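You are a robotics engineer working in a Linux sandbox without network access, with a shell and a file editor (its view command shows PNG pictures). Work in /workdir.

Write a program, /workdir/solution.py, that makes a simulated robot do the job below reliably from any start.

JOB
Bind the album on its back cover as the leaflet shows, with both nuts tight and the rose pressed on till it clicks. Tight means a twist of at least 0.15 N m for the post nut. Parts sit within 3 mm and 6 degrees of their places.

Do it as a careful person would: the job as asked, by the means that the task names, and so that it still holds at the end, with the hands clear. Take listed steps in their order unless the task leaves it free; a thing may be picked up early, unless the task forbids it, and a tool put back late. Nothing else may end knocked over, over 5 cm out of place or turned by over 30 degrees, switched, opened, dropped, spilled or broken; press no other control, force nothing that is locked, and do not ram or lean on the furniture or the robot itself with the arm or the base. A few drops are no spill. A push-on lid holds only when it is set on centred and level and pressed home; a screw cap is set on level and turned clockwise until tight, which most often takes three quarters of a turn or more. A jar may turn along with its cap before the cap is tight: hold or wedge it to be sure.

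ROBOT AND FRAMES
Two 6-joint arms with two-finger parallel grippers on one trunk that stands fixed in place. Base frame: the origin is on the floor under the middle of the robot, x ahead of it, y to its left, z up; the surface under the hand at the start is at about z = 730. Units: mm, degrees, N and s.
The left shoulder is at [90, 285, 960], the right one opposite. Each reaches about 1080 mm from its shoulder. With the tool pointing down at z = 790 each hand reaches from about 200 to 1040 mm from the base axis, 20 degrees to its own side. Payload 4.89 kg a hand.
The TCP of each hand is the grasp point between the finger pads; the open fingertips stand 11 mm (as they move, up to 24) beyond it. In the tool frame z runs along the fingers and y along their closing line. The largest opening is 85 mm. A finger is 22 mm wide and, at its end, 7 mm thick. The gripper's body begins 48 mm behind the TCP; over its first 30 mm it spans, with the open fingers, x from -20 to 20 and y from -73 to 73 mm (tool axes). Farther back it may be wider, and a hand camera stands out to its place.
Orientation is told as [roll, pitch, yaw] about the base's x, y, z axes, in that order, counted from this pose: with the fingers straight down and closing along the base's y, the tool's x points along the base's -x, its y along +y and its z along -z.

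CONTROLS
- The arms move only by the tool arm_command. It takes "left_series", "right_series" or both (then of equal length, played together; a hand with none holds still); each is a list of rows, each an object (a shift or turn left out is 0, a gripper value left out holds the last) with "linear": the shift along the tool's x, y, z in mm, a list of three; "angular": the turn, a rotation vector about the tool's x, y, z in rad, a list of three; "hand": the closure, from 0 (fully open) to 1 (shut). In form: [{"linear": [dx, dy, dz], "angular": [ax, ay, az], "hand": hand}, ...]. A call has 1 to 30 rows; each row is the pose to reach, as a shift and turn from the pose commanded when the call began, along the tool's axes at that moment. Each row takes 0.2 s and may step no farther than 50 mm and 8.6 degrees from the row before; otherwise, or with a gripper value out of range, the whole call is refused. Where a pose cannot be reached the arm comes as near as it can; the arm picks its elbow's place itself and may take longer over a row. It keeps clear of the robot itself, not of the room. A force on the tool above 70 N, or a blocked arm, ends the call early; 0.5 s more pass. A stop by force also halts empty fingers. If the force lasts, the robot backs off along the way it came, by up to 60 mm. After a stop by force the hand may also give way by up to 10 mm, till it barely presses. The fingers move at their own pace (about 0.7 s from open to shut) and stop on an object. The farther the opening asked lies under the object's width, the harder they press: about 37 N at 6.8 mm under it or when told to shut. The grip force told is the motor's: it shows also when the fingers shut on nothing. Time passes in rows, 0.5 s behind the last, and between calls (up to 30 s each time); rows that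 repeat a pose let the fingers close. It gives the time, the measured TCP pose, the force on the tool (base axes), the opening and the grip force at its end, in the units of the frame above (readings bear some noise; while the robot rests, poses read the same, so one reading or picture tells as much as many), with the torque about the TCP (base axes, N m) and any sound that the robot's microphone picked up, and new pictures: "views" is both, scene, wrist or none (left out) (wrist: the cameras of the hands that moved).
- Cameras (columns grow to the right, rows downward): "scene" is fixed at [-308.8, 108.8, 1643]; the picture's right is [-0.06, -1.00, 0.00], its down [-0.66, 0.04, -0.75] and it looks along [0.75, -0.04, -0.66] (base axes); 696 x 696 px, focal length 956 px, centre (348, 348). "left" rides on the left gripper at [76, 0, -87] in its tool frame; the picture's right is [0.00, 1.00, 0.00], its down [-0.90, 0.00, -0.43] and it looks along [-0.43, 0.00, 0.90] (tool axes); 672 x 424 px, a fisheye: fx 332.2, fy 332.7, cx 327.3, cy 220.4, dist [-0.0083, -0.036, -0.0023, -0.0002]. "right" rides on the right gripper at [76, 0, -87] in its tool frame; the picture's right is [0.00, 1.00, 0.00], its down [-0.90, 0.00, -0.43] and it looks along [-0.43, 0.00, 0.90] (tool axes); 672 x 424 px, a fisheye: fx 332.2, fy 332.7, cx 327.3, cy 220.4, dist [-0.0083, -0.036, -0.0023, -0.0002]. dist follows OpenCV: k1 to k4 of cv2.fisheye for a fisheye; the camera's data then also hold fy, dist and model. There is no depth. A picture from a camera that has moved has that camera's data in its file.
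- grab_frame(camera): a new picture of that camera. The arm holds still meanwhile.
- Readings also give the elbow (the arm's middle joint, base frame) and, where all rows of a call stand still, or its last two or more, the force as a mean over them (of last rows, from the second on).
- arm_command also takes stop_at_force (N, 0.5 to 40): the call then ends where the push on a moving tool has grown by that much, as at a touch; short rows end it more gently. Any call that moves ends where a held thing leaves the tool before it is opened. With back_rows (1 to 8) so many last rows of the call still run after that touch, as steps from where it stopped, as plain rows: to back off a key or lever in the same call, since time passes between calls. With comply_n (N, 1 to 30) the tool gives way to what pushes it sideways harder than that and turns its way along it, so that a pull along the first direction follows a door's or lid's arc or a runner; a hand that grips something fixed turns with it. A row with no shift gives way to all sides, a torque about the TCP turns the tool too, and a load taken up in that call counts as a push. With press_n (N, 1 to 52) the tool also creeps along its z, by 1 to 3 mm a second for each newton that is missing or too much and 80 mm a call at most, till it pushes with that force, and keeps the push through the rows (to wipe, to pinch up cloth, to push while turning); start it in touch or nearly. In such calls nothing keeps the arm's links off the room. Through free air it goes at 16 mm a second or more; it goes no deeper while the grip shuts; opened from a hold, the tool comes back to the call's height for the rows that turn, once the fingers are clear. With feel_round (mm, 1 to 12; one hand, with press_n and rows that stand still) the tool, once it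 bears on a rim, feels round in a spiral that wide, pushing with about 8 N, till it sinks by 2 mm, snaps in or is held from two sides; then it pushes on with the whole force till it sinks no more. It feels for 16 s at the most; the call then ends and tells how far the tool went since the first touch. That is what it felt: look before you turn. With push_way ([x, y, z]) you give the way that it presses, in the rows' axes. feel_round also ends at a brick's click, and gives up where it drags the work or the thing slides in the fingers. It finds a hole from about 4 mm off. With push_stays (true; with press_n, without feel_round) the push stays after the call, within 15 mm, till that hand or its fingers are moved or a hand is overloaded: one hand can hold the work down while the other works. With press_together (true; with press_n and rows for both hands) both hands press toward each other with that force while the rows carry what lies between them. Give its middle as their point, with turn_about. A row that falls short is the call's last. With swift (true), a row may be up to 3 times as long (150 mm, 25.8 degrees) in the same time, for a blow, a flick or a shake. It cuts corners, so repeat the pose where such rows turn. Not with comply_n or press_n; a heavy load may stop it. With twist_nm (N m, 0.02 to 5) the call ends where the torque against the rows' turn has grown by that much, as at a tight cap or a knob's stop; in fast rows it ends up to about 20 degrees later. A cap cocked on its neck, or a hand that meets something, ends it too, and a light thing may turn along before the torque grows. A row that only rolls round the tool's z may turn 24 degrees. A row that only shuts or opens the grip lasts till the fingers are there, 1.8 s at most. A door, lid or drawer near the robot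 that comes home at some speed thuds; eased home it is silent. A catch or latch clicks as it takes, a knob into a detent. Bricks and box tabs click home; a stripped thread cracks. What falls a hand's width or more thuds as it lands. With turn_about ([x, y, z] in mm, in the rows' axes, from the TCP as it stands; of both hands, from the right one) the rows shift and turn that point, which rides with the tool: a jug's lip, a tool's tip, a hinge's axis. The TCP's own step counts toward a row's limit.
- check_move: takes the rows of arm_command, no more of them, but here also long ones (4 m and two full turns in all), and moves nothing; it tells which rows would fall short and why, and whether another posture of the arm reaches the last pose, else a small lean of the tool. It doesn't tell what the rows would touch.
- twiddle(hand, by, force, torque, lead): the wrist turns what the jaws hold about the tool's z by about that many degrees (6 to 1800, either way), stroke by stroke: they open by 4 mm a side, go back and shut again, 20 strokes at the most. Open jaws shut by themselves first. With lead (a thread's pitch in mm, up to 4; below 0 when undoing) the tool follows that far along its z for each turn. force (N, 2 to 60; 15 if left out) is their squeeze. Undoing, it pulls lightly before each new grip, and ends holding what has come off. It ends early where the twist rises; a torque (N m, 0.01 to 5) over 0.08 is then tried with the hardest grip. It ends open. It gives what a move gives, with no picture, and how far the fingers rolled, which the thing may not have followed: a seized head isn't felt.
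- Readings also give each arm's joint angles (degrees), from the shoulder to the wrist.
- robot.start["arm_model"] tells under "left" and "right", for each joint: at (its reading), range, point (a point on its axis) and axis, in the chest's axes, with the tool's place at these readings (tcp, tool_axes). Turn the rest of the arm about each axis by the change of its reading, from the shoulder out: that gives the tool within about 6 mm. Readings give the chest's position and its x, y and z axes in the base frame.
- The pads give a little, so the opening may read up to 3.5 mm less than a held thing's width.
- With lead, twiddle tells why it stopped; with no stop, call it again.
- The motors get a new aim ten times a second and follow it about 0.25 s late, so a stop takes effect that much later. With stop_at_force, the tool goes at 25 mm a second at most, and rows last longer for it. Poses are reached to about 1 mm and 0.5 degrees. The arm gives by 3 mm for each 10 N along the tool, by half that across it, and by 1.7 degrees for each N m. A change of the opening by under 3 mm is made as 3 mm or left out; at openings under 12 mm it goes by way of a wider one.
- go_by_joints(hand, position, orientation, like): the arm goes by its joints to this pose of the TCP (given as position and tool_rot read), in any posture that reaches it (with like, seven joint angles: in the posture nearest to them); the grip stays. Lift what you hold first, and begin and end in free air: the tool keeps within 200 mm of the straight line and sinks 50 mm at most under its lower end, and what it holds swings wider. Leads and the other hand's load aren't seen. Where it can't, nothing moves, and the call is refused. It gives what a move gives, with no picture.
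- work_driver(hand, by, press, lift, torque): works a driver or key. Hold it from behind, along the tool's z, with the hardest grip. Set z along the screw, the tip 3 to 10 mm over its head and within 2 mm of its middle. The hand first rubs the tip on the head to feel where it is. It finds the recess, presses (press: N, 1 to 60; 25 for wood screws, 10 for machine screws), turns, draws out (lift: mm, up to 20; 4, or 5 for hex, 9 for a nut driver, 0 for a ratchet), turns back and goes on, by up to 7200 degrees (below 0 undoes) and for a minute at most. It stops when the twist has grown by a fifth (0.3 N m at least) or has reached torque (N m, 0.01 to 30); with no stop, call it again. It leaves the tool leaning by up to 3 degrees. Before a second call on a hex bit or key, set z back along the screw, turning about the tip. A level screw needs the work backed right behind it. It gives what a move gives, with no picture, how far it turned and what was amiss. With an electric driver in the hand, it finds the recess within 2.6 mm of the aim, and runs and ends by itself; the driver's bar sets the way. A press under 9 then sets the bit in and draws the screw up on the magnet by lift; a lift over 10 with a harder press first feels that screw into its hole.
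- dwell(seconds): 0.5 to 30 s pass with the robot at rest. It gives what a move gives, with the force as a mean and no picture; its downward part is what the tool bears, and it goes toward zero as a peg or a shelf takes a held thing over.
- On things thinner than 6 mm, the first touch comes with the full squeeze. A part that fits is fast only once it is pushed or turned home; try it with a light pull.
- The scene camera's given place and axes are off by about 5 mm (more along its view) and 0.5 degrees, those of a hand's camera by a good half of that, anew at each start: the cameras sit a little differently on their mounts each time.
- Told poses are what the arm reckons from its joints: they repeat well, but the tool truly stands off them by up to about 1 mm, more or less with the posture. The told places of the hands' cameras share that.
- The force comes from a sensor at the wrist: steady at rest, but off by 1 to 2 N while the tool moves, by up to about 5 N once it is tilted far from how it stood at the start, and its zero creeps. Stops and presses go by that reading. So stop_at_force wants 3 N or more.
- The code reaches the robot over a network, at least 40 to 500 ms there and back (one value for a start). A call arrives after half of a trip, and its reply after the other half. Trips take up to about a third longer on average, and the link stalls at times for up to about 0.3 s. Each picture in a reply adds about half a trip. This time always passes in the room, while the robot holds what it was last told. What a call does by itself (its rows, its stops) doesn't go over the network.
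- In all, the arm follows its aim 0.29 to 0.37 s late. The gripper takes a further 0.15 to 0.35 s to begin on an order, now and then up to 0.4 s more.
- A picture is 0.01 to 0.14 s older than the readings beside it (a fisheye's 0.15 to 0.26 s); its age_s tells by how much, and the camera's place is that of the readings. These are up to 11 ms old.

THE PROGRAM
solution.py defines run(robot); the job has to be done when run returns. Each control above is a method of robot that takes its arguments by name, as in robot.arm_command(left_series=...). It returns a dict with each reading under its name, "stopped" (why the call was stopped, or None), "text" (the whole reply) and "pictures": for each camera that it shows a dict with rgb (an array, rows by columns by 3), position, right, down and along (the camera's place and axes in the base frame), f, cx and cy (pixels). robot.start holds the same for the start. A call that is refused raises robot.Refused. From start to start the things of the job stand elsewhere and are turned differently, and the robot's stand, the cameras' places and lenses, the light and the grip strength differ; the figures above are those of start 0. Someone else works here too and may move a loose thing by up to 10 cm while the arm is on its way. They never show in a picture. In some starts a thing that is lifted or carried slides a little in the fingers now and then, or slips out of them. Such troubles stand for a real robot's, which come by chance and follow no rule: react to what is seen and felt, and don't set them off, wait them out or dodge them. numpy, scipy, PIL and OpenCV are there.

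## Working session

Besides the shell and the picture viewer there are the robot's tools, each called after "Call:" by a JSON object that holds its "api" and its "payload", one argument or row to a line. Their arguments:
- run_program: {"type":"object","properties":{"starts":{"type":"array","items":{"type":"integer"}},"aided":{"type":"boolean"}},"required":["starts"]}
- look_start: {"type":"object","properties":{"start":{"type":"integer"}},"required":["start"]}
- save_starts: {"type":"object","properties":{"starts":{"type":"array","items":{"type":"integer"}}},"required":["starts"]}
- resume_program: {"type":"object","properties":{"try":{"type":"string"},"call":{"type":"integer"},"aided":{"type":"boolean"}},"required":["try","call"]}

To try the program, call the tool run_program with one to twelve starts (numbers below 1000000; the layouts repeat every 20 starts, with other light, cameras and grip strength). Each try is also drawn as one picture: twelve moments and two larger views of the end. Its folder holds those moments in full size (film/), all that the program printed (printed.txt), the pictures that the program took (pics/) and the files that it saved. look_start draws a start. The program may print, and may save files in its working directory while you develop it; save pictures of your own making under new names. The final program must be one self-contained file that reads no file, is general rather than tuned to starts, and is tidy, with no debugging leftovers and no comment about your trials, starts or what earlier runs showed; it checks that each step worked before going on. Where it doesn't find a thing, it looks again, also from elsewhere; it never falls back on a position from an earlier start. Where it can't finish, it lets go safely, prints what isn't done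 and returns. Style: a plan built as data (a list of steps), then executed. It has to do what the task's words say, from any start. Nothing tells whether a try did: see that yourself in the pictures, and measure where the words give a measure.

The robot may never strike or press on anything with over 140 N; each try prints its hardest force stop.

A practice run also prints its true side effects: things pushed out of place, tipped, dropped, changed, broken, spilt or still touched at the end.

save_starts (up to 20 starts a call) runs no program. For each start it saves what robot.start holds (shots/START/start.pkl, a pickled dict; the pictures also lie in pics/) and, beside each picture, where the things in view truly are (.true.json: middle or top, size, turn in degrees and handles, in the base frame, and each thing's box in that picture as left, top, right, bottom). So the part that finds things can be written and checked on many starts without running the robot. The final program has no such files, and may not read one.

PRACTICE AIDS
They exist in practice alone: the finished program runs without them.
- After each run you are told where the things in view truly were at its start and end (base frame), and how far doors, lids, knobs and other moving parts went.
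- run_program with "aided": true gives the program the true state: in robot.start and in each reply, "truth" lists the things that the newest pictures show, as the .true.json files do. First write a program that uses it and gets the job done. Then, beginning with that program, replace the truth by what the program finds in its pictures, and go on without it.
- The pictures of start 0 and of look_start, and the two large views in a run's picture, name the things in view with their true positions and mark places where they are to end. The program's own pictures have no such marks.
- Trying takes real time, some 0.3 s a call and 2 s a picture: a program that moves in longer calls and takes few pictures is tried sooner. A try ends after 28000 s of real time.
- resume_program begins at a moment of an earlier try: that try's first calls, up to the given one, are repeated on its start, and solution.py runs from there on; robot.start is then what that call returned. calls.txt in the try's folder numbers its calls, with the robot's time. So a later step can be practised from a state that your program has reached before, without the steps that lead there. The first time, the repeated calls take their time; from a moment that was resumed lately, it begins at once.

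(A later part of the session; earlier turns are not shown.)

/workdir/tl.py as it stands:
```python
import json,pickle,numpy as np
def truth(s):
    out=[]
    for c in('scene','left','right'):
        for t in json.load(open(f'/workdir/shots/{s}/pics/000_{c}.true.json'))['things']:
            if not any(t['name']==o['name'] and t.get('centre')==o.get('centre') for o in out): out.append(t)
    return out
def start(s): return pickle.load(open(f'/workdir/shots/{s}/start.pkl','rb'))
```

View /workdir/v/scenes3.png

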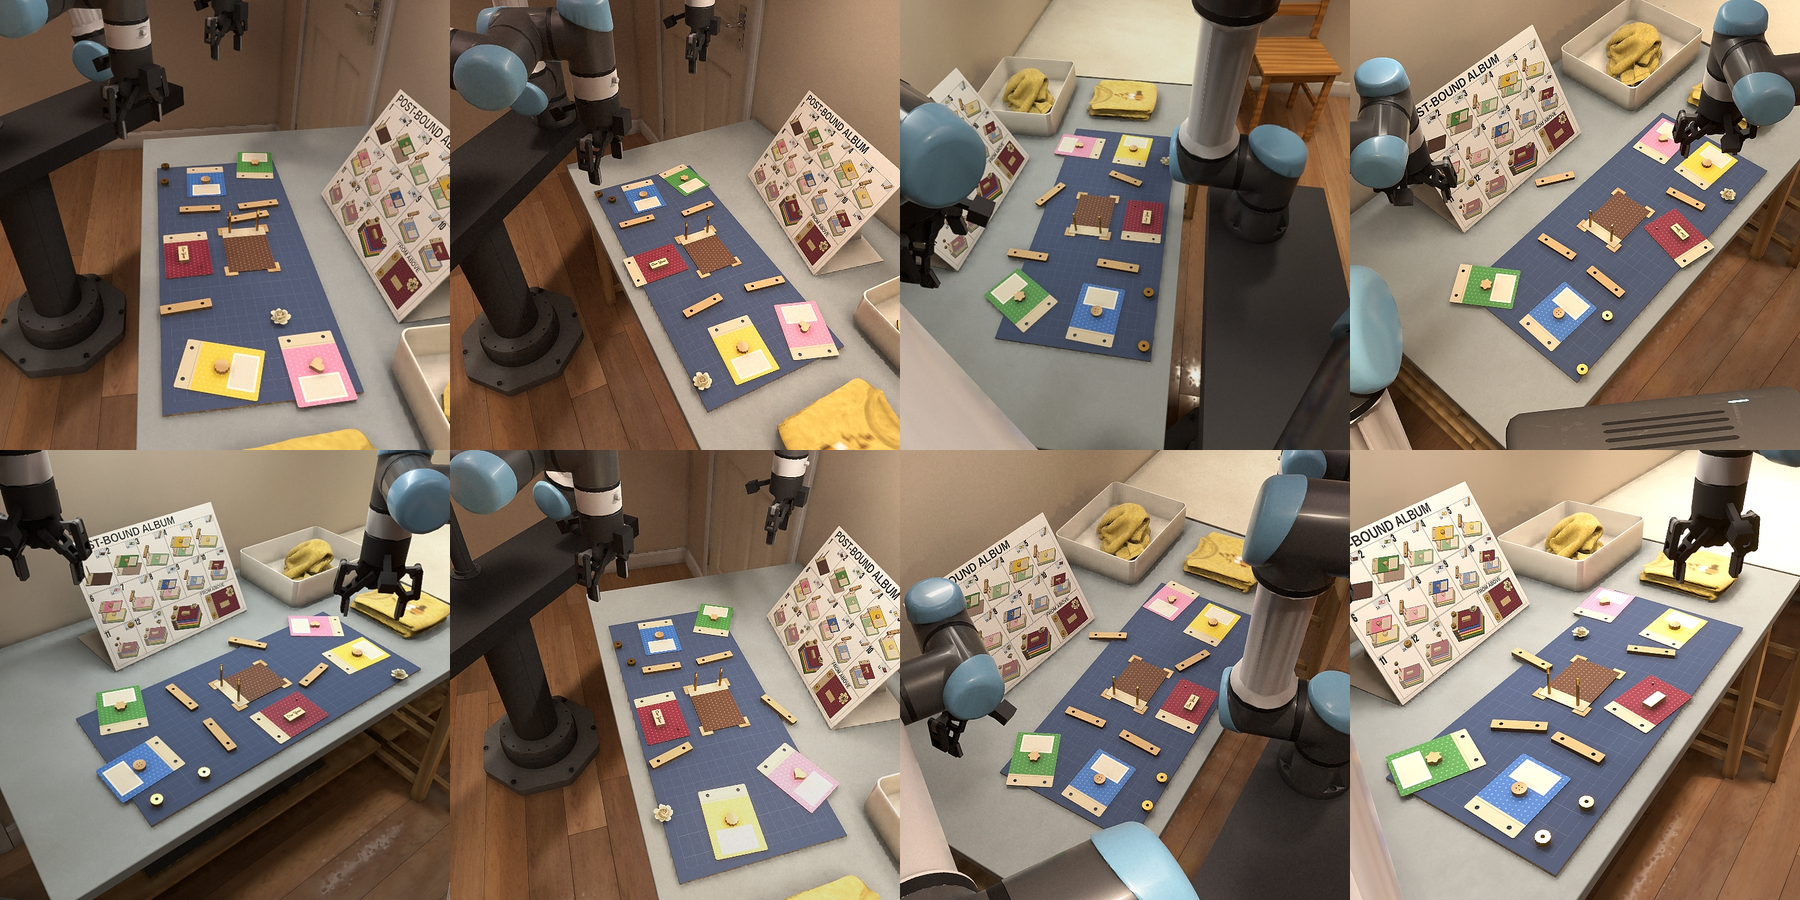

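```bash
cd /workdir; cat shots/5/pics/000_scene.true.json | head -c 1500; echo; python3 -c "
from tl import *
for s in range(5,20):
    T=truth(s);S=start(s);P=S['pictures']
    print(s,'L',S['left_position'],'R',S['right_position'],S['right_tool_rot'],'cam',P['scene']['position'].round(),P['scene']['f'],P['left']['f'],len(T))
    b=[t for t in T if 'back' in t['name']]
    if not b: print([t['name'] for t in T]); continue
    b=b[0]
    a=np.radians(b['yaw']);R=np.array([[np.cos(a),np.sin(a)],[-np.sin(a),np.cos(a)]])
    print('    back',b['centre'],b['yaw'],' '.join('%s(%d,%d,%d)'%(t['name'].replace('spine ','').replace('post ','').replace('cover rose','rose').replace('album ','')[:3],*(R@(np.array(t['centre'][:2])-b['centre'][:2])),(t['yaw']-b['yaw']+180)%360-180)+('T%d'%t['tilt'] if t['tilt'] else '') for t in T if t is not b))
print([t for t in truth(4) if 'leaf' in t['name']])
print([t for t in truth(2) if t['tilt']])
"
```

```text
{"time_s": 0.0, "things": [{"name": "green album page", "centre": [544.0, -240.0, 742.0], "size": [136.0, 96.0, 11.0], "yaw": 67.0, "tilt": 0, "foot_top_z": [736.0, 747.0], "box": [217, 369, 325, 450]}, {"name": "spine spacer", "centre": [474.0, -362.0, 740.0], "size": [20.0, 96.0, 9.0], "yaw": 78.0, "tilt": 0, "foot_top_z": [736.0, 745.0], "box": [339, 359, 386, 412]}, {"name": "yellow album page", "centre": [385.0, -805.0, 742.0], "size": [136.0, 96.0, 11.0], "yaw": -94.0, "tilt": 0, "foot_top_z": [736.0, 747.0], "box": [530, 227, 585, 289]}, {"name": "spine spacer", "centre": [486.0, -635.0, 740.0], "size": [20.0, 96.0, 9.0], "yaw": 78.0, "tilt": 0, "foot_top_z": [736.0, 745.0], "box": [446, 261, 492, 305]}, {"name": "pink album page", "centre": [537.0, -831.0, 742.0], "size": [136.0, 96.0, 11.0], "yaw": 50.0, "tilt": 0, "foot_top_z":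 [736.0, 747.0], "box": [471, 189, 557, 232]}, {"name": "spine spacer", "centre": [253.0, -217.0, 738.0], "size": [20.0, 96.0, 9.0], "yaw": -179.0, "tilt": 21, "foot_top_z": [730.0, 746.0], "box": [380, 520, 439, 583]}, {"name": "blue album page", "centre": [385.0, -255.0, 742.0], "size": [136.0, 96.0, 11.0], "yaw": -93.0, "tilt": 0, "foot_top_z": [736.0, 747.0], "box": [298, 419, 414, 523]}, {"name": "spine spacer", "centre": [342.0, -645.0, 740.0], "size": [20.0, 96.0, 9.0], "yaw": 104.0, "tilt": 0, "foot_top_z": [736.0, 745.0], "box": [513, 309, 551, 333]}, {"name": "front cover", "centre": [320.0, -530.0, 742.0], "size": [136.0, 96.0, 12.0
5 L [597.1, -5.6, 997.0] R [351.5, -889.8, 1068.4] [0.0, -0.1, 0.0] cam [  60.  112. 1678.] 747.0 332.2 15
['green album page', 'spine spacer', 'yellow album page', 'spine spacer', 'pink album page', 'spine spacer', 'blue album page', 'spine spacer', 'front cover', 'post nut', 'post nut', 'cover rose', 'folded yellow t-shirt', 'folded yellow t-shirt', 'door lever']
6 L [558.7, -44.8, 1058.0] R [350.4, -900.5, 1004.1] [0.0, 0.0, 0.1] cam [ -49.  227. 1906.] 956.1 332.2 14
['green album page', 'spine spacer', 'yellow album page', 'spine spacer', 'pink album page', 'spine spacer', 'blue album page', 'spine spacer', 'front cover', 'post nut', 'post nut', 'cover rose', 'folded yellow t-shirt', 'folded yellow t-shirt']
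7 L [555.8, -73.6, 1049.2] R [354.4, -491.6, 1041.3] [-0.1, 0.0, 0.1] cam [  -77. -1297.  1776.] 923.5 332.2 14
    back [500.0, -480.0, 767.0] -90.0 gre(-263,96,-84) spa(-150,50,4) yel(275,-65,-4) spa(2,110,165) pin(318,104,-87) spa(-150,-89,-3) blu(-305,-62,-6) spa(150,-90,6) fro(37,-129,14) nut(-274,-167,-73) nut(-219,-168,-36) ros(184,-187,19) pro(0,-30,0)
8 L [602.7, 331.9, 1071.5] R [656.9, -188.2, 983.2] [0.0, 0.0, -0.1] cam [ 148.   -8. 1647.] 685.4 332.2 14
    back [728.0, -21.0, 767.0] -45.0 gre(-274,65,3) spa(-157,125,32) yel(275,-65,-4) spa(135,65,45) pin(275,65,2) spa(-154,-14,162) blu(-274,-65,-3) spa(118,-123,1) fro(0,-130,1) nut(-230,-168,175) nut(-326,-159,-178) ros(279,-170,-107) pro(0,-29,0)
9 L [660.0, 459.5, 1056.4] R [552.7, -93.8, 973.8] [0.1, 0.0, 0.0] cam [ 983. -794. 1423.] 713.1 332.2 15
    back [764.0, 14.0, 767.0] -45.0 gre(-308,84,-167) spa(-150,50,4) yel(292,-98,-3) spa(46,140,72)T10 pin(244,82,-1) spa(-153,-170,144) blu(-275,-65,-3) spa(121,-87,-34) fro(0,-130,1) nut(-348,-166,28) nut(-232,-180,-82) ros(172,-176,135) pro(0,-30,0) lea(-77,348,4)
10 L [573.8, 230.9, 1055.0] R [672.8, -222.6, 1046.4] [0.0, -0.1, 0.0] cam [ 153.  167. 1605.] 738.3 332.2 14
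    back [728.0, -92.0, 767.0] -45.0 gre(-319,53,-179) spa(-220,125,91) yel(275,-64,-4) spa(118,120,20) pin(248,94,-73) spa(-149,-89,-3) blu(-275,-64,-3) spa(122,-62,-172) fro(0,-130,1) nut(-268,-159,-16) nut(-229,-154,0) ros(111,26,88) pro(0,-29,0)
11 L [468.3, -76.1, 1058.8] R [492.8, -514.3, 996.4] [0.0, -0.1, 0.0] cam [  97.  -13. 1604.] 712.7 332.2 15
    back [500.0, -480.0, 767.0] -90.0 gre(-273,80,9) spa(-150,50,4) yel(336,-111,99) spa(80,124,-96) pin(220,74,-176) spa(-156,-160,-163) blu(-275,-64,-3) spa(116,-69,161) fro(0,-130,1) nut(-306,-177,-34) nut(-245,-161,-66) ros(115,23,-129) pro(0,-30,0) lea(22,306,10)
12 L [448.9, 419.1, 1009.0] R [560.0, 4.5, 1003.2] [0.0, 0.0, 0.0] cam [1198. -547. 1416.] 730.1 332.2 14
    back [764.0, 85.0, 767.0] -45.0 gre(-339,74,170) spa(-149,49,4) yel(289,-91,72) spa(-106,18,9) pin(306,64,1) spa(-149,-90,-3) blu(-275,-65,-3) spa(151,-141,-175) fro(0,-130,1) nut(-352,-167,30) nut(-277,-171,66) ros(199,26,-94) pro(0,-30,0)
13 L [569.6, 432.9, 1051.8] R [553.7, -87.0, 1045.5] [0.1, 0.0, 0.0] cam [ 906. -656. 1508.] 645.2 332.2 14
    back [728.0, 49.0, 767.0] -45.0 gre(-296,78,12) spa(-149,50,4) yel(275,-64,-4) spa(155,69,171) pin(292,80,162) spa(-173,-122,-3) blu(-275,-64,-3) spa(149,-89,6) fro(-12,-136,90) nut(-289,-154,0) nut(-330,-181,39) ros(307,-174,5) pro(0,-29,0)
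14 L [558.4, -45.0, 1059.2] R [172.7, -812.3, 1071.0] [0.0, 0.0, 0.0] cam [ 261.  248. 1509.] 630.8 332.2 13
['green album page', 'spine spacer', 'yellow album page', 'spine spacer', 'pink album page', 'spine spacer', 'blue album page', 'spine spacer', 'front cover', 'post nut', 'post nut', 'cover rose', 'folded yellow t-shirt']
15 L [613.8, 297.3, 996.6] R [645.9, -244.3, 1044.9] [0.0, 0.0, 0.0] cam [-126.   56. 1888.] 956.1 332.2 15
    back [728.0, -92.0, 767.0] -45.0 gre(-323,101,-57) spa(-149,50,4) yel(275,-64,-4) spa(0,190,57) pin(275,65,2) spa(-149,-89,-3) blu(-275,-64,-3) spa(150,-89,6) fro(50,-140,76) nut(-335,-183,55) nut(-212,-146,-113) ros(222,-160,-66) pro(0,-29,0) lea(-47,340,1)
16 L [551.7, 292.4, 1071.8] R [687.0, -241.6, 971.1] [0.1, 0.0, 0.0] cam [ -99. -103. 1431.] 745.9 332.2 14
    back [728.0, -21.0, 767.0] -45.0 gre(-270,98,70) spa(-149,50,4) yel(275,-65,-4) spa(91,126,35) pin(287,86,143) spa(-149,-89,-3) blu(-313,-69,-175) spa(134,-63,103) fro(0,-130,1) nut(-328,-156,46) nut(-229,-154,0) ros(287,-181,-19) pro(0,-29,0)
17 L [724.5, 347.8, 977.3] R [546.4, -124.2, 1038.3] [0.0, 0.0, 0.0] cam [1009. -695. 1513.] 685.1 332.2 15
    back [764.0, -57.0, 767.0] -45.0 gre(-307,102,152) spa(-150,50,4) yel(274,-65,-4) spa(50,135,116)T10 pin(221,98,27) spa(-150,-89,-3) blu(-275,-65,-3) spa(108,-135,-164) fro(0,-129,1) nut(-263,-180,-135) nut(-189,-158,169) ros(233,-185,63) lea(-71,337,-4) pro(0,-30,0)
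18 L [559.0, -36.3, 1023.7] R [312.9, -784.1, 1034.8] [-0.3, 0.1, 0.3] cam [  29.  367. 1837.] 956.1 332.2 14
['green album page', 'spine spacer', 'yellow album page', 'spine spacer', 'pink album page', 'spine spacer', 'blue album page', 'spine spacer', 'front cover', 'post nut', 'post nut', 'cover rose', 'folded yellow t-shirt', 'folded yellow t-shirt']
19 L [650.8, 419.8, 986.4] R [705.9, -181.1, 974.0] [0.0, -0.1, 0.1] cam [ -46.  195. 1380.] 865.6 332.2 15
    back [764.0, 14.0, 767.0] -45.0 gre(-293,88,152) spa(-159,21,-152) yel(274,-65,-4) spa(10,120,-7) pin(283,112,4) spa(-150,-89,-3) blu(-275,-65,-3) spa(162,-66,-159) fro(18,-132,-11) nut(-325,-146,103) nut(-241,-164,-51) ros(140,88,-11) pro(0,-30,0) lea(-18,346,3)
[{'name': 'album leaflet', 'centre': [757.0, -560.0, 863.0], 'size': [420.0, 193.0, 265.0], 'yaw': -83.0, 'tilt': 0, 'foot_top_z': [730.0, 995.0], 'box': [353, 61, 662, 360]}]
[{'name': 'spine spacer', 'centre': [707.0, 117.0, 740.0], 'size': [20.0, 96.0, 9.0], 'yaw': 141.0, 'tilt': 7, 'foot_top_z': [730.0, 750.0], 'box': [402, 319, 453, 334]}, {'name': 'spine spacer', 'centre': [425.0, -60.0, 740.0], 'size': [20.0, 96.0, 9.0], 'yaw': -142.0, 'tilt': 23, 'foot_top_z': [730.0, 750.0], 'box': [233, 318, 250, 356]}]
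```

```bash
mkdir -p /workdir/dev; cd /workdir; cat > dev/base0.py <<'E'
import pickle, time
import numpy as np
import cv2
from scipy.spatial.transform import Rotation as Rot
DOWN = np.diag([-1.0, 1.0, -1.0])
def rpy2R(rpy): return Rot.from_euler('xyz', rpy, degrees=True).as_matrix() @ DOWN
def R2rpy(R): return Rot.from_matrix(R @ DOWN).as_euler('xyz', degrees=True)
class Bot:
    def __init__(s, robot):
        s.r = robot; s.last = robot.start; s.log = []
    def pose(s, h): return np.array(s.last[h+'_position']), rpy2R(s.last[h+'_tool_rot'])
    def move(s, h, p=None, rpy=None, hand=None, step=40, ast=8, hold=0, **kw):
        while True:
            p0, R0 = s.pose(h)
            pp = p0 if p is None else np.array(p, float); R = R0 if rpy is None else rpy2R(rpy)
            d = R0.T @ (pp-p0); w = Rot.from_matrix(R0.T @ R).as_rotvec()
            n = max(1, int(np.ceil(max(np.linalg.norm(d)/step, np.degrees(np.linalg.norm(w))/ast))))
            rows = [dict(linear=list(d*min(k,n)/n), angular=list(w*min(k,n)/n)) for k in range(1, n+1+hold)]
            if hand is not None:
                for r in rows: r['hand'] = hand
            s.last = s.r.arm_command(**{h+'_series': rows[:30]}, **kw)
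            if len(rows) <= 30 or s.last['stopped']: return s.last
    def snap(s, h, tag=''):
        r = s.r.grab_frame(camera=h)
        s.log.append(dict(tag=tag, hand=h, pic=r['pictures'][h], state={k:v for k,v in s.last.items() if k!='pictures'}, reply={k:v for k,v in r.items() if k!='pictures'}))
        return r
    def save(s): pickle.dump(s.log, open('log.pkl','wb'))
E
cat > dev/e1.py <<'E'
def run(robot):
    b = Bot(robot)
    T = robot.start['truth']
    print(T)
    T = T['things'] if isinstance(T,dict) and 'things' in T else T
    def th(n): return [t for t in T if n in t['name']]
    t0=time.time()
    h='left'
    b.move('right',[450,-350,1040],[0,0,0])
    for n in ['green','blue','nut','spacer','back','front']:
        t=th(n)[0]; c=np.array(t['centre']); yaw=t['yaw'] if n not in('nut',) else 0
        for z in (900,820):
            r=b.move(h,[c[0],c[1],z],[0,0,yaw]); print(n,c,yaw,r[h+'_position'],r[h+'_tool_rot'],r['stopped'],r['clock'])
            r2=b.snap(h,n)
    print(r['text']); print(r2['text']); print(r.keys(), r2.keys())
    c=th('back')[0]['centre']
    for yaw,pitch in ((-45,0),(45,0),(-135,0)):
        b.move(h,[c[0]-40,c[1]+40,830],[0,pitch,yaw]); b.snap(h,'back')
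    b.move(h,[500,350,1000],[0,0,0])
    h='right'
    for n in ['rose','yellow','pink']:
        t=th(n)[0]; c=np.array(t['centre']); yaw=t['yaw'] if n=='yellow' else 0
        for z in (900,800):
            r=b.move(h,[c[0],c[1],z],[0,0,yaw]); print(n,c,yaw,r[h+'_position'],r[h+'_tool_rot'],r['stopped'],r['clock'],r[h+'_joint angles'])
            r2=b.snap(h,n)
    print(r['text'])
    b.save()
E
cat dev/base0.py dev/e1.py > solution.py
```

```text
(no output)
```

Call:
{"api": "run_program", "payload": {
  "starts": [0],
  "aided": true
}}

```text
start 0: the program ran to its end; ended at 62 s after 44 calls; force stops 0; side effects: none; picture: runs/002_start0/film.png
truly, at the start (base frame, mm): green album page middle [593.0, 335.0, 742.0], turned 79.0 degrees; spine spacer middle [665.0, 146.0, 740.0], turned 36.0 degrees; yellow album page middle [912.0, -226.0, 742.0], turned -49.0 degrees; spine spacer middle [878.0, 4.0, 740.0], turned -139.0 degrees; pink album page middle [1039.0, -155.0, 742.0], turned 137.0 degrees; spine spacer middle [594.0, 57.0, 740.0], turned -48.0 degrees; blue album page middle [523.0, 163.0, 742.0], turned -48.0 degrees; spine spacer middle [806.0, -156.0, 740.0], turned -39.0 degrees; front cover middle [662.0, -79.0, 742.0], turned -24.0 degrees; post nut middle [683.0, 247.0, 742.0], turned 51.0 degrees; post nut middle [404.0, 153.0, 742.0], turned -93.0 degrees; cover rose middle [795.0, -265.0, 745.0], turned 76.0 degrees; album project board middle [742.0, -7.0, 735.0], turned -45.0 degrees; back cover middle [764.0, 14.0, 767.0], turned -45.0 degrees
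truly, at the end (base frame, mm): green album page middle [593.0, 335.0, 742.0], turned 79.0 degrees; spine spacer middle [665.0, 146.0, 740.0], turned 36.0 degrees; yellow album page middle [912.0, -226.0, 742.0], turned -49.0 degrees; spine spacer middle [878.0, 4.0, 740.0], turned -139.0 degrees; pink album page middle [1039.0, -155.0, 742.0], turned 137.0 degrees; spine spacer middle [594.0, 57.0, 740.0], turned -48.0 degrees; blue album page middle [523.0, 163.0, 742.0], turned -48.0 degrees; spine spacer middle [806.0, -156.0, 740.0], turned -39.0 degrees; front cover middle [662.0, -79.0, 742.0], turned -24.0 degrees; post nut middle [683.0, 247.0, 742.0], turned 51.0 degrees; post nut middle [404.0, 153.0, 742.0], turned -93.0 degrees; cover rose middle [795.0, -265.0, 745.0], turned 76.0 degrees; folded yellow t-shirt middle [1138.0, -353.0, 761.0], turned -44.0 degrees; folded yellow t-shirt middle [1142.0, -343.0, 740.0], turned -46.0 degrees; album project board middle [742.0, -7.0, 735.0], turned -45.0 degrees; back cover middle [764.0, 14.0, 767.0], turned -45.0 degrees

right_tool_rot: [0.0, 0.0, 0.0]
right_wrist_force: [-0.4, -0.3, 0.1]
right_torque: [0.05, -0.06, 0.01]
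right_width: 85.2
right_grip_force: 0.0
right_joint angles: [-9.6, -14.9, 0.0, 118.0, 103.1, 90.0, -9.6]
right_elbow: [-45.9, -394.9, 1371.0]
left joints allow a turn about the tool's z of: [180.0, -170.0]
chest position: [0.1, 0.0, 960.0]
chest axes: [[1.0, 0.0, 0.0], [0.0, 1.0, 0.0], [0.0, 0.0, 1.0]]
taken
dict_keys(['stopped', 'text', 'clock', 'left_position', 'left_tool_rot', 'left_wrist_force', 'left_torque', 'left_width', 'left_grip_force', 'left_joint angles', 'left_elbow', 'right_position', 'right_tool_rot', 'right_wrist_force', 'right_torque', 'right_width', 'right_grip_force', 'right_joint angles', 'right_elbow', "left joints allow a turn about the tool's z of", 'chest position', 'chest axes', 'truth', 'pictures']) dict_keys(['stopped', 'text', 'taken', 'truth', 'pictures'])
rose [ 795. -265.  745.] 0 [794.7, -264.8, 899.7] [0.0, 0.2, 0.0] None 51.1 [1.7, 40.3, 0.0, 71.0, 111.1, 90.0, 1.6]
rose [ 795. -265.  745.] 0 [795.7, -265.3, 800.0] [0.0, 0.1, 0.0] None 53.1 [1.6, 46.6, 0.0, 75.7, 122.3, 90.0, 1.6]
yellow [ 912. -226.  742.] -49.0 [911.6, -225.8, 899.9] [0.0, 0.0, -49.2] None 55.8 [4.0, 61.0, 0.0, 32.5, 93.5, 90.0, 53.2]
yellow [ 912. -226.  742.] -49.0 [912.4, -225.8, 800.8] [0.2, -0.2, -48.6] None 57.7 [4.0, 64.5, 0.0, 40.4, 105.3, 90.0, 52.7]
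pink [1039. -155.  742.] 0 [954.0, -202.4, 833.9] [0.3, -0.3, -32.3] None 59.9 [5.3, 80.1, 0.0, 3.7, 84.2, 89.9, 37.6]
pink [1039. -155.  742.] 0 [954.7, -201.9, 833.0] [0.4, -0.3, -31.4] None 61.5 [5.3, 81.3, 0.0, 1.3, 83.1, 89.9, 36.7]
clock: 61.5
left_position: [501.7, 349.7, 1001.5]
left_tool_rot: [0.2, 0.3, -0.1]
left_wrist_force: [0.8, 0.0, -0.2]
left_torque: [0.01, 0.1, 0.0]
left_width: 85.2
left_grip_force: 0.1
left_joint angles: [-8.2, -5.2, 0.0, 116.0, 110.6, 90.3, -8.3]
left_elbow: [23.0, 407.9, 1383.1]
right_position: [954.7, -201.9, 833.0]
right_tool_rot: [0.4, -0.3, -31.4]
right_wrist_force: [-0.2, -0.6, 0.2]
right_torque: [0.09, -0.05, 0.0]
right_width: 85.2
right_grip_force: 0.0
right_joint angles: [5.3, 81.3, 0.0, 1.3, 83.1, 89.9, 36.7]
right_elbow: [478.1, -374.0, 1024.0]
right hand out of reach, approached as far as the arm can: row 1 (row 1: joint 3 at its end (1 is at the shoulder); short by 19.0 mm and 6.0 degrees)
right joints allow a turn about the tool's z of: [130.0, -210.0]
chest position: [0.1, 0.0, 960.0]
chest axes: [[1.0, 0.0, 0.0], [0.0, 1.0, 0.0], [0.0, 0.0, 1.0]]
```

```bash
cd /workdir; ls runs runs/002_start0 runs/002_start0/pics; head -c 6000 runs/002_start0/printed.txt | tail -n +2 | head -16; head -20 runs/002_start0/calls.txt
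cat >> tl.py <<'E'
from PIL import Image
def montage(ims,path,cols=2,scale=1):
    ims=[Image.fromarray(i) if isinstance(i,np.ndarray) else i for i in ims]
    ims=[i.resize((int(i.width*scale),int(i.height*scale)),Image.LANCZOS) for i in ims]
    w=max(i.width for i in ims);h=max(i.height for i in ims)
    W=Image.new('RGB',(w*cols,h*((len(ims)+cols-1)//cols)))
    for k,i in enumerate(ims): W.paste(i,((k%cols)*w,(k//cols)*h))
    W.save(path)
E
python3 -c "
from tl import *
L=pickle.load(open('runs/002_start0/log.pkl','rb'))
montage([L[i]['pic']['rgb'] for i in (1,3,5,7,9,11,12,13,16,18)],'v/a.png',2)
"
```

```text
runs:
002_start0

runs/002_start0:
calls.txt
film
film.png
log.pkl
pics
printed.txt
solution.py

runs/002_start0/pics:
000_left.json
000_left.png
000_right.json
000_right.png
000_scene.json
000_scene.png
004_left.json
004_left.png
006_left.json
006_left.png
009_left.json
009_left.png
011_left.json
011_left.png
013_left.json
013_left.png
016_left.json
016_left.png
018_left.json
018_left.png
020_left.json
020_left.png
023_left.json
023_left.png
025_left.json
025_left.png
027_left.json
027_left.png
030_left.json
030_left.png
032_left.json
032_left.png
035_left.json
035_left.png
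038_left.json
038_left.png
042_right.json
042_right.png
044_right.json
044_right.png
046_right.json
046_right.png
049_right.json
049_right.png
051_right.json
051_right.png
053_right.json
053_right.png
green [593. 335. 742.] 79.0 [593.0, 335.2, 900.3] [0.3, -0.2, 79.0] None 5.6
green [593. 335. 742.] 79.0 [593.6, 334.4, 820.4] [-0.3, 0.3, 78.9] None 7.5
blue [523. 163. 742.] -48.0 [523.2, 163.3, 898.9] [0.1, 0.2, -47.9] None 12.0
blue [523. 163. 742.] -48.0 [523.1, 162.3, 820.3] [-0.1, -0.2, -47.8] None 13.9
nut [683. 247. 742.] 0 [683.4, 247.0, 900.1] [0.0, 0.2, -0.1] None 16.4
nut [683. 247. 742.] 0 [682.9, 247.1, 820.3] [0.0, -0.2, -0.2] None 18.3
spacer [665. 146. 740.] 36.0 [665.2, 145.6, 899.4] [0.1, 0.1, 36.3] None 20.6
spacer [665. 146. 740.] 36.0 [665.9, 145.7, 820.4] [-0.1, 0.0, 35.9] None 22.3
back [764.  14. 767.] -45.0 [763.2, 13.8, 899.4] [0.2, 0.3, -45.1] None 25.8
back [764.  14. 767.] -45.0 [764.3, 13.6, 820.5] [-0.2, -0.2, -45.0] None 27.5
front [662. -79. 742.] -24.0 [661.9, -78.9, 899.1] [0.4, -0.1, -23.9] None 29.6
front [662. -79. 742.] -24.0 [661.5, -79.1, 819.7] [-0.3, -0.1, -23.9] None 31.4
clock: 31.4
left_position: [661.5, -79.1, 819.7]
left_tool_rot: [-0.3, -0.1, -23.9]
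left_wrist_force: [0.0, -0.2, 0.8]
1 2.7 s arm_command
2 5.6 s arm_command
3 5.8 s grab_frame
4 7.5 s arm_command
5 7.8 s grab_frame
6 12.0 s arm_command
7 12.4 s grab_frame
8 13.9 s arm_command
9 14.1 s grab_frame
10 16.4 s arm_command
11 16.7 s grab_frame
12 18.3 s arm_command
13 18.6 s grab_frame
14 20.6 s arm_command
15 20.8 s grab_frame
16 22.3 s arm_command
17 22.5 s grab_frame
18 25.8 s arm_command
19 26.0 s grab_frame
20 27.5 s arm_command
```

View /workdir/v/a.png

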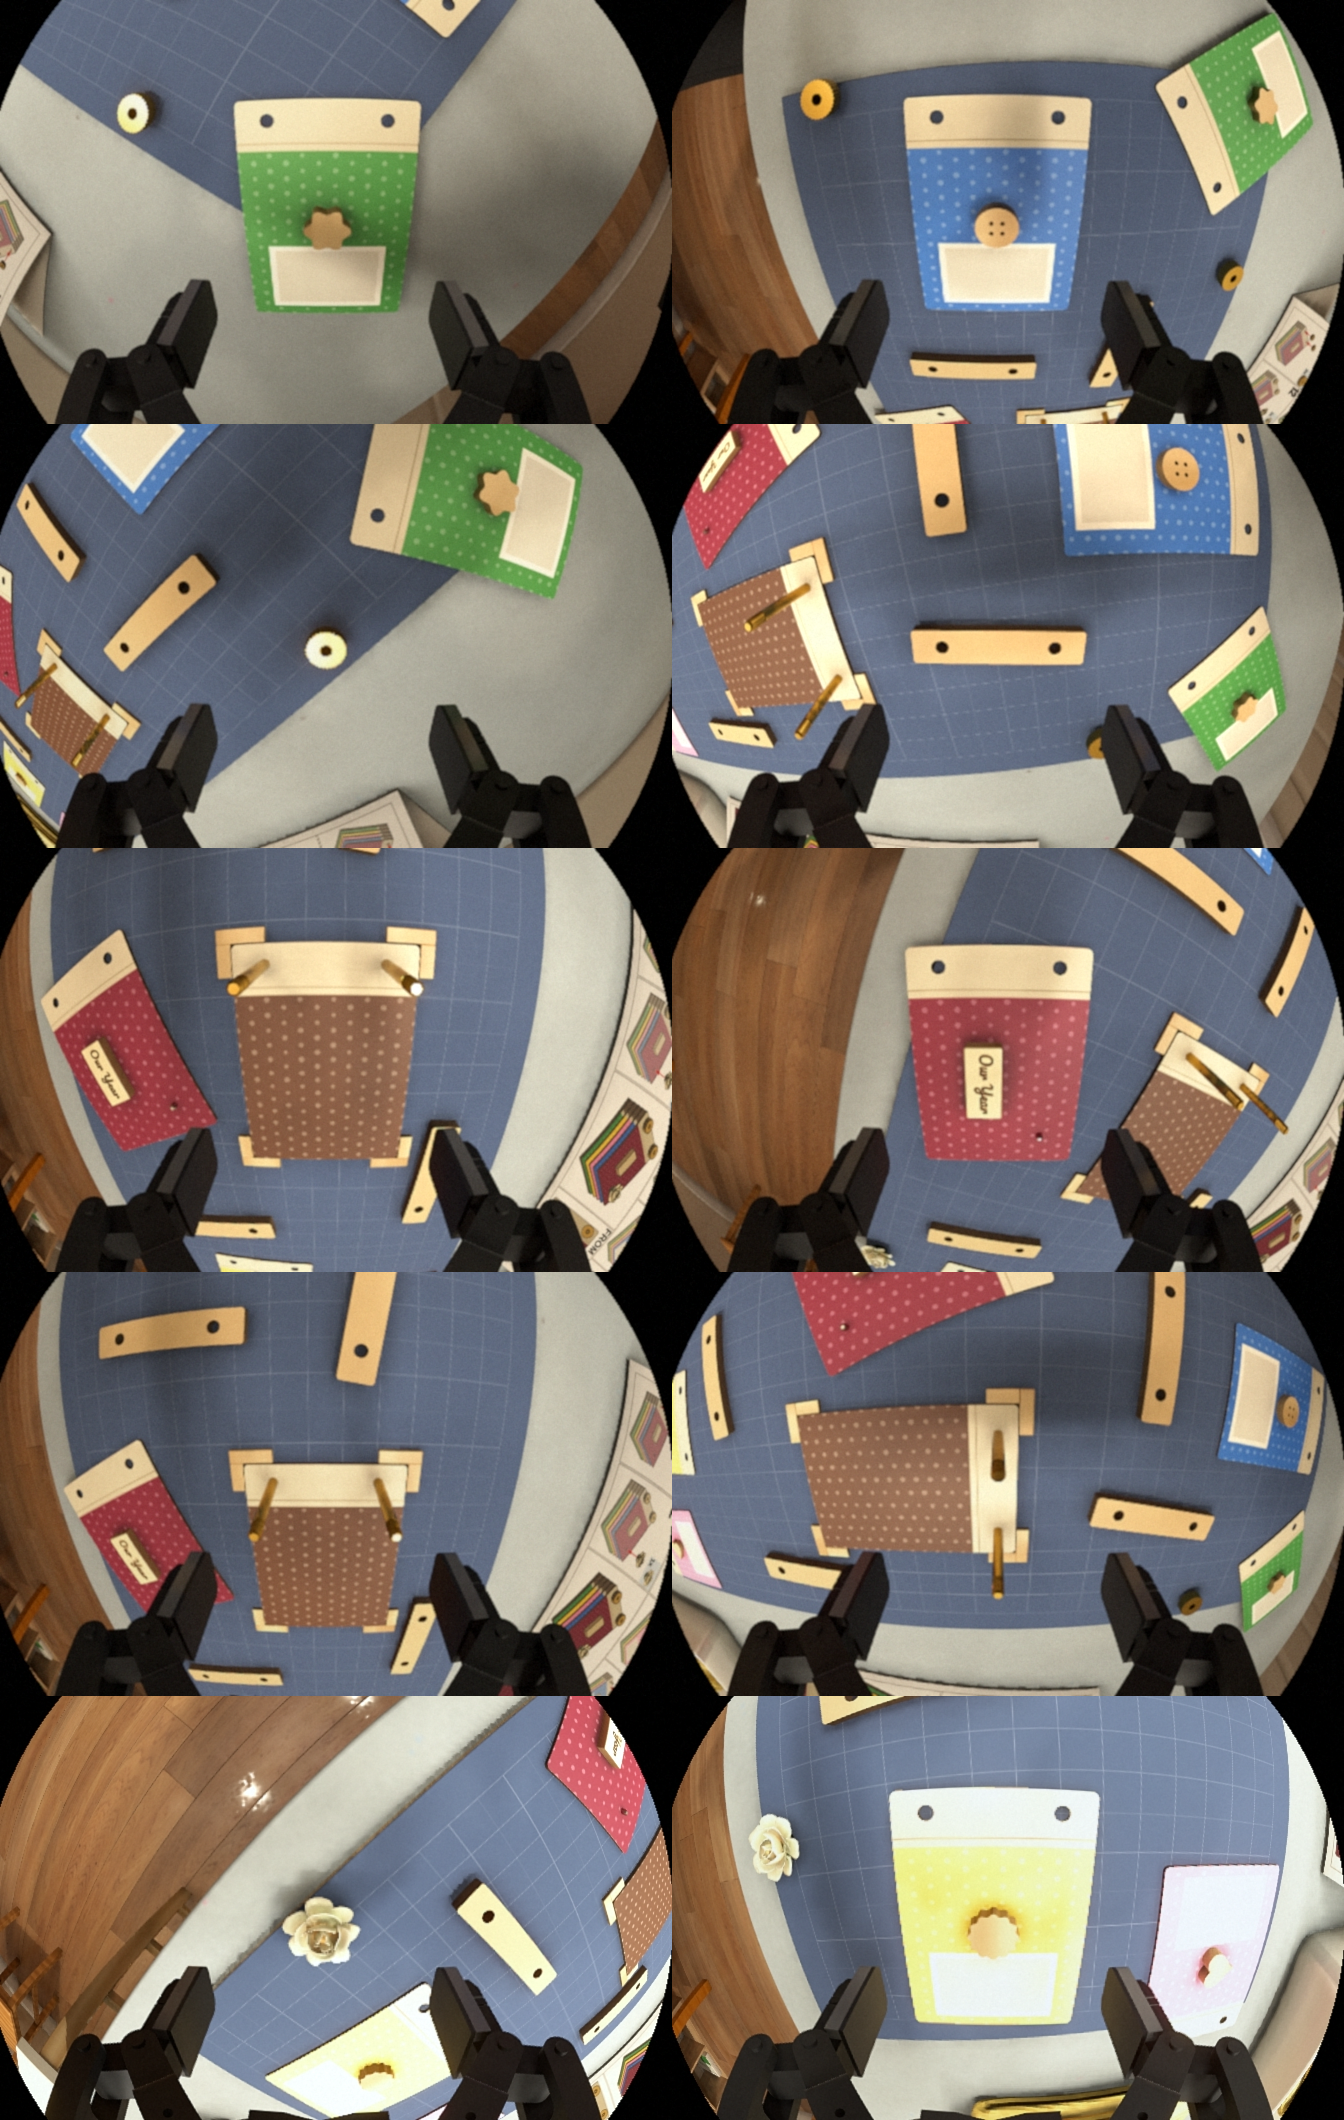

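```bash
cd /workdir; cat > cam0.py <<'E'
import numpy as np, cv2
def project(pic,P):
    R=np.array([pic['right'],pic['down'],pic['along']]);q=(P-pic['position'])@R.T
    if pic.get('model')=='fisheye':
        r=np.hypot(q[...,0],q[...,1]);t=np.arctan2(r,q[...,2]);k=pic['dist'];t2=t*t
        s=t*(1+t2*(k[0]+t2*(k[1]+t2*(k[2]+t2*k[3]))))/np.maximum(r,1e-9)
        return np.stack([pic['cx']+pic['f']*s*q[...,0],pic['cy']+pic['fy']*s*q[...,1]],-1)
    return np.stack([pic['cx']+pic['f']*q[...,0]/q[...,2],pic['cy']+pic['f']*q[...,1]/q[...,2]],-1)
def ortho(pic,c,yaw,z,hx,hy,s,grid=10):
    x,y=np.meshgrid(np.arange(-hx*s,hx*s+1)/s,-np.arange(-hy*s,hy*s+1)/s);a=np.radians(yaw)
    P=np.stack([c[0]+x*np.cos(a)-y*np.sin(a),c[1]+x*np.sin(a)+y*np.cos(a),z+0*x],-1)
    uv=project(pic,P).astype(np.float32)
    im=cv2.remap(pic['rgb'],uv[...,0],uv[...,1],cv2.INTER_CUBIC)
    if grid:
        for gx in range(-(hx//grid)*grid,hx+1,grid):
            for gy in range(-(hy//grid)*grid,hy+1,grid):
                cv2.circle(im,(int((gx+hx)*s),int((hy-gy)*s)),2 if gx==0 or gy==0 else 1,(0,255,255) if gx==0 or gy==0 else (0,0,0),-1)
    return im
E
python3 -c "
from tl import *; from cam0 import *
import sys; sys.path.append('dev'); from base0 import *
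L=pickle.load(open('runs/002_start0/log.pkl','rb'))
for l in L[:4]+L[-3:]:
    h=l['hand'];p=np.array(l['state'][h+'_position']);R=rpy2R(l['state'][h+'_tool_rot']);c=l['pic']
    print((R.T@(c['position']-p)).round(2),(R.T@c['along']).round(4),(R.T@c['right']).round(4),c['age_s'])
for s in range(8):
  S=start(s)
  for h in('left','right'):
    p=np.array(S[h+'_position']);R=rpy2R(S[h+'_tool_rot']);c=S['pictures'][h]
    g=c['rgb'][335].max(1)
    xs=np.where(g[150:500]>60)[0]+150
    print(s,h,(R.T@(c['position']-p)).round(2),(R.T@c['along']).round(4),(R.T@c['right']).round(4),c['f'],c['cx'],c['cy'],xs.min(),xs.max())
montage([ortho(L[1]['pic'],[593,335],79,738,80,60,4),ortho(L[11]['pic'],[662,-79],-24,739,80,60,4),ortho(L[9]['pic'],[764,14],-45,739,80,60,4),ortho(L[7]['pic'],[665,146],36+90,745,80,60,4),ortho(L[11]['pic'],[662,-79],-24,748,40,30,8),ortho(L[1]['pic'],[593,335],79,747,40,30,8)],'v/a.png',2)
"
```

```text
[ 77.78  -0.36 -87.18] [-4.301e-01 -7.000e-04  9.027e-01] [-4.e-04  1.e+00  5.e-04] 0.185
[ 77.25  -0.13 -86.7 ] [-4.315e-01 -7.000e-04  9.022e-01] [5.e-04 1.e+00 1.e-03] 0.193
[ 75.07  -1.3  -86.74] [-4.301e-01  4.000e-04  9.028e-01] [ 9.e-04  1.e+00 -1.e-04] 0.188
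[ 75.63  -0.82 -86.56] [-4.317e-01  4.000e-04  9.021e-01] [-2.000e-04  9.999e-01 -5.000e-04] 0.194
[ 75.11  -0.4  -87.26] [-0.431   0.0022  0.9023] [ 3.0e-04  1.0e+00 -2.2e-03] 0.207
[ 74.96  -0.96 -87.3 ] [-4.302e-01  9.000e-04  9.028e-01] [-4.000e-04  9.999e-01 -1.200e-03] 0.197
[ 75.15  -0.67 -87.4 ] [-4.310e-01  3.000e-04  9.024e-01] [-2.000e-04  9.999e-01 -3.000e-04] 0.19
0 left [ 76.3   -1.72 -87.2 ] [-0.4303  0.0012  0.9027] [ 1.4e-03  1.0e+00 -7.0e-04] 332.2 327.3 220.4 150 499
0 right [ 75.5  -1.6 -87.4] [-0.4303  0.0016  0.9026] [ 6.0e-04  1.0e+00 -1.5e-03] 332.2 327.3 220.4 194 480
1 left [ 77.    1.3 -87.2] [-4.300e-01 -6.000e-04  9.029e-01] [5.e-04 1.e+00 1.e-03] 332.2 327.3 220.4 150 499
1 right [ 77.2    0.38 -87.4 ] [-4.300e-01 -7.000e-04  9.028e-01] [1.e-04 1.e+00 7.e-04] 332.2 327.3 220.4 212 489
2 left [ 76.05   1.1  -87.23] [-4.305e-01 -7.000e-04  9.026e-01] [-7.e-04  1.e+00  5.e-04] 332.2 327.3 220.4 150 441
2 right [ 76.4   0.7 -87.5] [-4.308e-01  1.000e-04  9.024e-01] [-1.e-04  1.e+00 -2.e-04] 332.2 327.3 220.4 205 440
3 left [ 75.8   1.1 -86.8] [-4.301e-01 -1.000e-04  9.028e-01] [-2.e-04  1.e+00  0.e+00] 332.2 327.3 220.4 206 462
3 right [ 76.3   1.1 -87.5] [-4.309e-01  1.000e-04  9.024e-01] [6.e-04 1.e+00 2.e-04] 332.2 327.3 220.4 189 493
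4 left [ 75.   0. -87.] [-4.298e-01 -3.000e-04  9.030e-01] [8.e-04 1.e+00 7.e-04] 332.2 327.3 220.4 165 489
4 right [ 75.4   0.7 -87.1] [-4.293e-01 -3.000e-04  9.032e-01] [0.0013 1.     0.001 ] 332.2 327.3 220.4 205 436
5 left [ 75.65   0.8  -86.93] [-4.303e-01 -1.000e-04  9.027e-01] [-9.e-04  1.e+00 -4.e-04] 332.2 327.3 220.4 156 435
5 right [ 76.15   1.3  -87.33] [-4.301e-01  7.000e-04  9.029e-01] [ 4.e-04  1.e+00 -6.e-04] 332.2 327.3 220.4 150 499
6 left [ 75.3  -0.7 -86.9] [-0.4283  0.0022  0.9036] [ 0.0014  1.     -0.0018] 332.2 327.3 220.4 209 446
6 right [ 75.1   -0.17 -87.5 ] [-0.4282  0.0015  0.9037] [ 1.0e-04  1.0e+00 -1.6e-03] 332.2 327.3 220.4 161 486
7 left [ 75.5  -1.  -87. ] [-4.308e-01  5.000e-04  9.024e-01] [1.9e-03 1.0e+00 3.0e-04] 332.2 327.3 220.4 214 445
7 right [ 75.    -0.32 -87.3 ] [-0.4307  0.0012  0.9024] [ 1.3e-03  1.0e+00 -7.0e-04] 332.2 327.3 220.4 161 490
```

View /workdir/v/a.png

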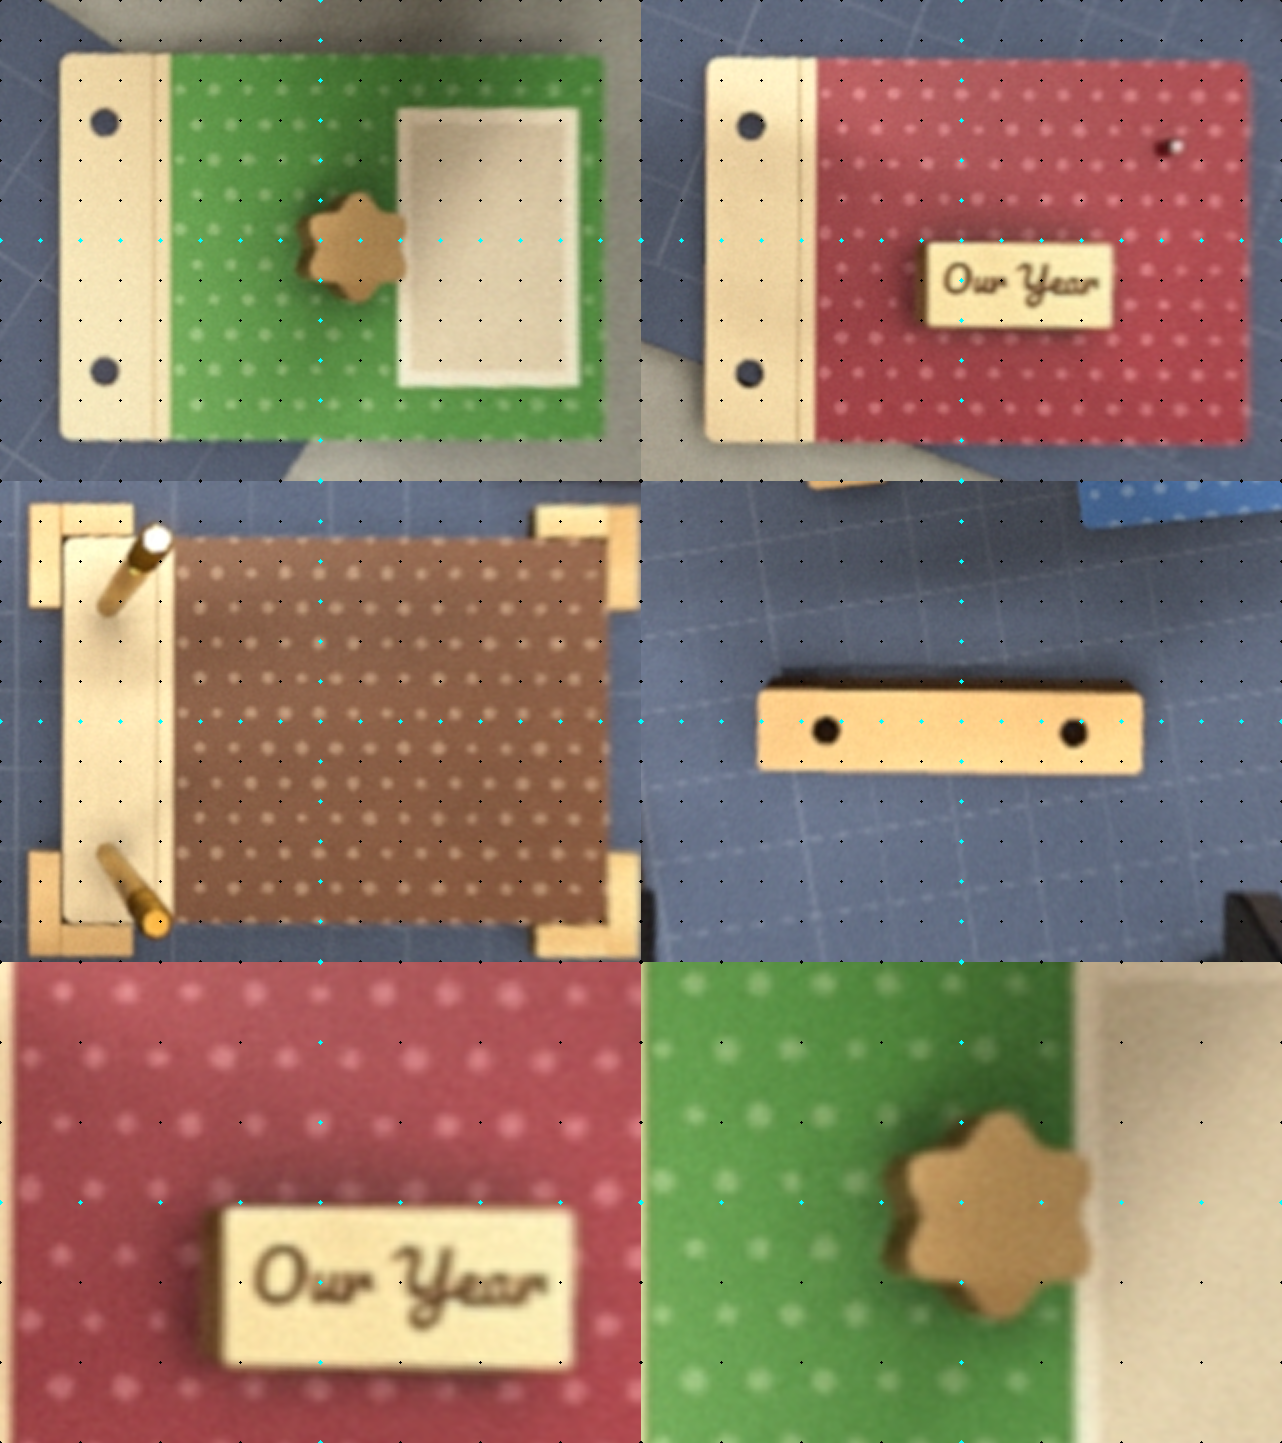

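```bash
cd /workdir; cat > dev/e2.py <<'E'
def run(robot):
    b = Bot(robot)
    T = robot.start['truth']
    def th(n): return [t for t in T if n in t['name']]
    bc=th('back')[0]; c=np.array(bc['centre']); y0=bc['yaw']
    ex=np.array([np.cos(np.radians(y0)),np.sin(np.radians(y0)),0]); ey=np.array([-ex[1],ex[0],0])
    def P(x,y,z): 
        p=c+x*ex+y*ey; p[2]=z; return p
    def chk(h,p,rpy):
        p0,R0=b.pose(h); R=rpy2R(rpy)
        w=Rot.from_matrix(R0.T@R).as_rotvec()
        rows=[dict(linear=list(R0.T@(np.array([p[0],p[1],z])-p0)),angular=list(w)) for z in (830,p[2])]
        return robot.check_move(**{h+'_series':rows})
    b.move('left',[450,450,1000],[0,0,0])
    if y0==-90:
        b.move('right',P(0,0,900),[0,0,-90])
        r=chk('right',[250,-420,762],[0,0,0]); print({k:v for k,v in r.items() if k!='truth'})
        for x in (260,290,320,350,380):
            for yaw in (0,-90,-150,85):
                print(x,yaw,chk('right',[x,-420,762],[0,0,yaw])['text'])
        for x in (260,290,320):
            for pitch in (15,30):
                print(x,'pitch',pitch,chk('right',[x,-420,762],[0,pitch,0])['text'])
        for y in (-200,-300,-500,-600,-700):
            print(y,chk('right',[265,y,762],[0,0,-90])['text'])
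    for h in (['right'] if y0==-90 else ['right','left']):
        for x,y,z,dy in [(0,0,900,0),(0,0,835,0),(0,0,835,60),(0,0,835,120),(0,0,835,180),(0,0,900,180),(0,0,900,90),(-57,0,835,90),(-57,0,835,0),(0,0,835,-60),(40,0,835,0),(0,60,835,0),(0,-60,835,0)]:
            r=b.move(h,P(x,y,z),[0,0,y0+dy*(1 if h=='right' else -1)],hold=1); b.snap(h,'back'); print(r[h+'_position'],r[h+'_tool_rot'],r[h+'_joint angles'])
        if h=='right':
            p=P(0,0,835)
            for k in range(4):
                r=b.move(h,p,[0,0,y0]); print('fine',(np.array(r[h+'_position'])-p).round(2),r[h+'_tool_rot'])
            for k in range(10):
                r=b.last=robot.arm_command(right_series=[dict(linear=[0.2 if k<5 else -0.2,0,0])]); print('step',(np.array(r[h+'_position'])-p).round(2),r[h+'_tool_rot'])
            for hd in (0.3,0.5,0.6,0.7,0.8,1):
                r=b.move(h,hand=hd); print(hd,r[h+'_width'],r[h+'_grip_force'],r['clock']); b.snap(h,'fingers')
            b.move(h,[450,-450,1000],[0,0,0],hand=0)
    b.save()
E
cat dev/base0.py dev/e2.py > solution.py
```

```text
(no output)
```

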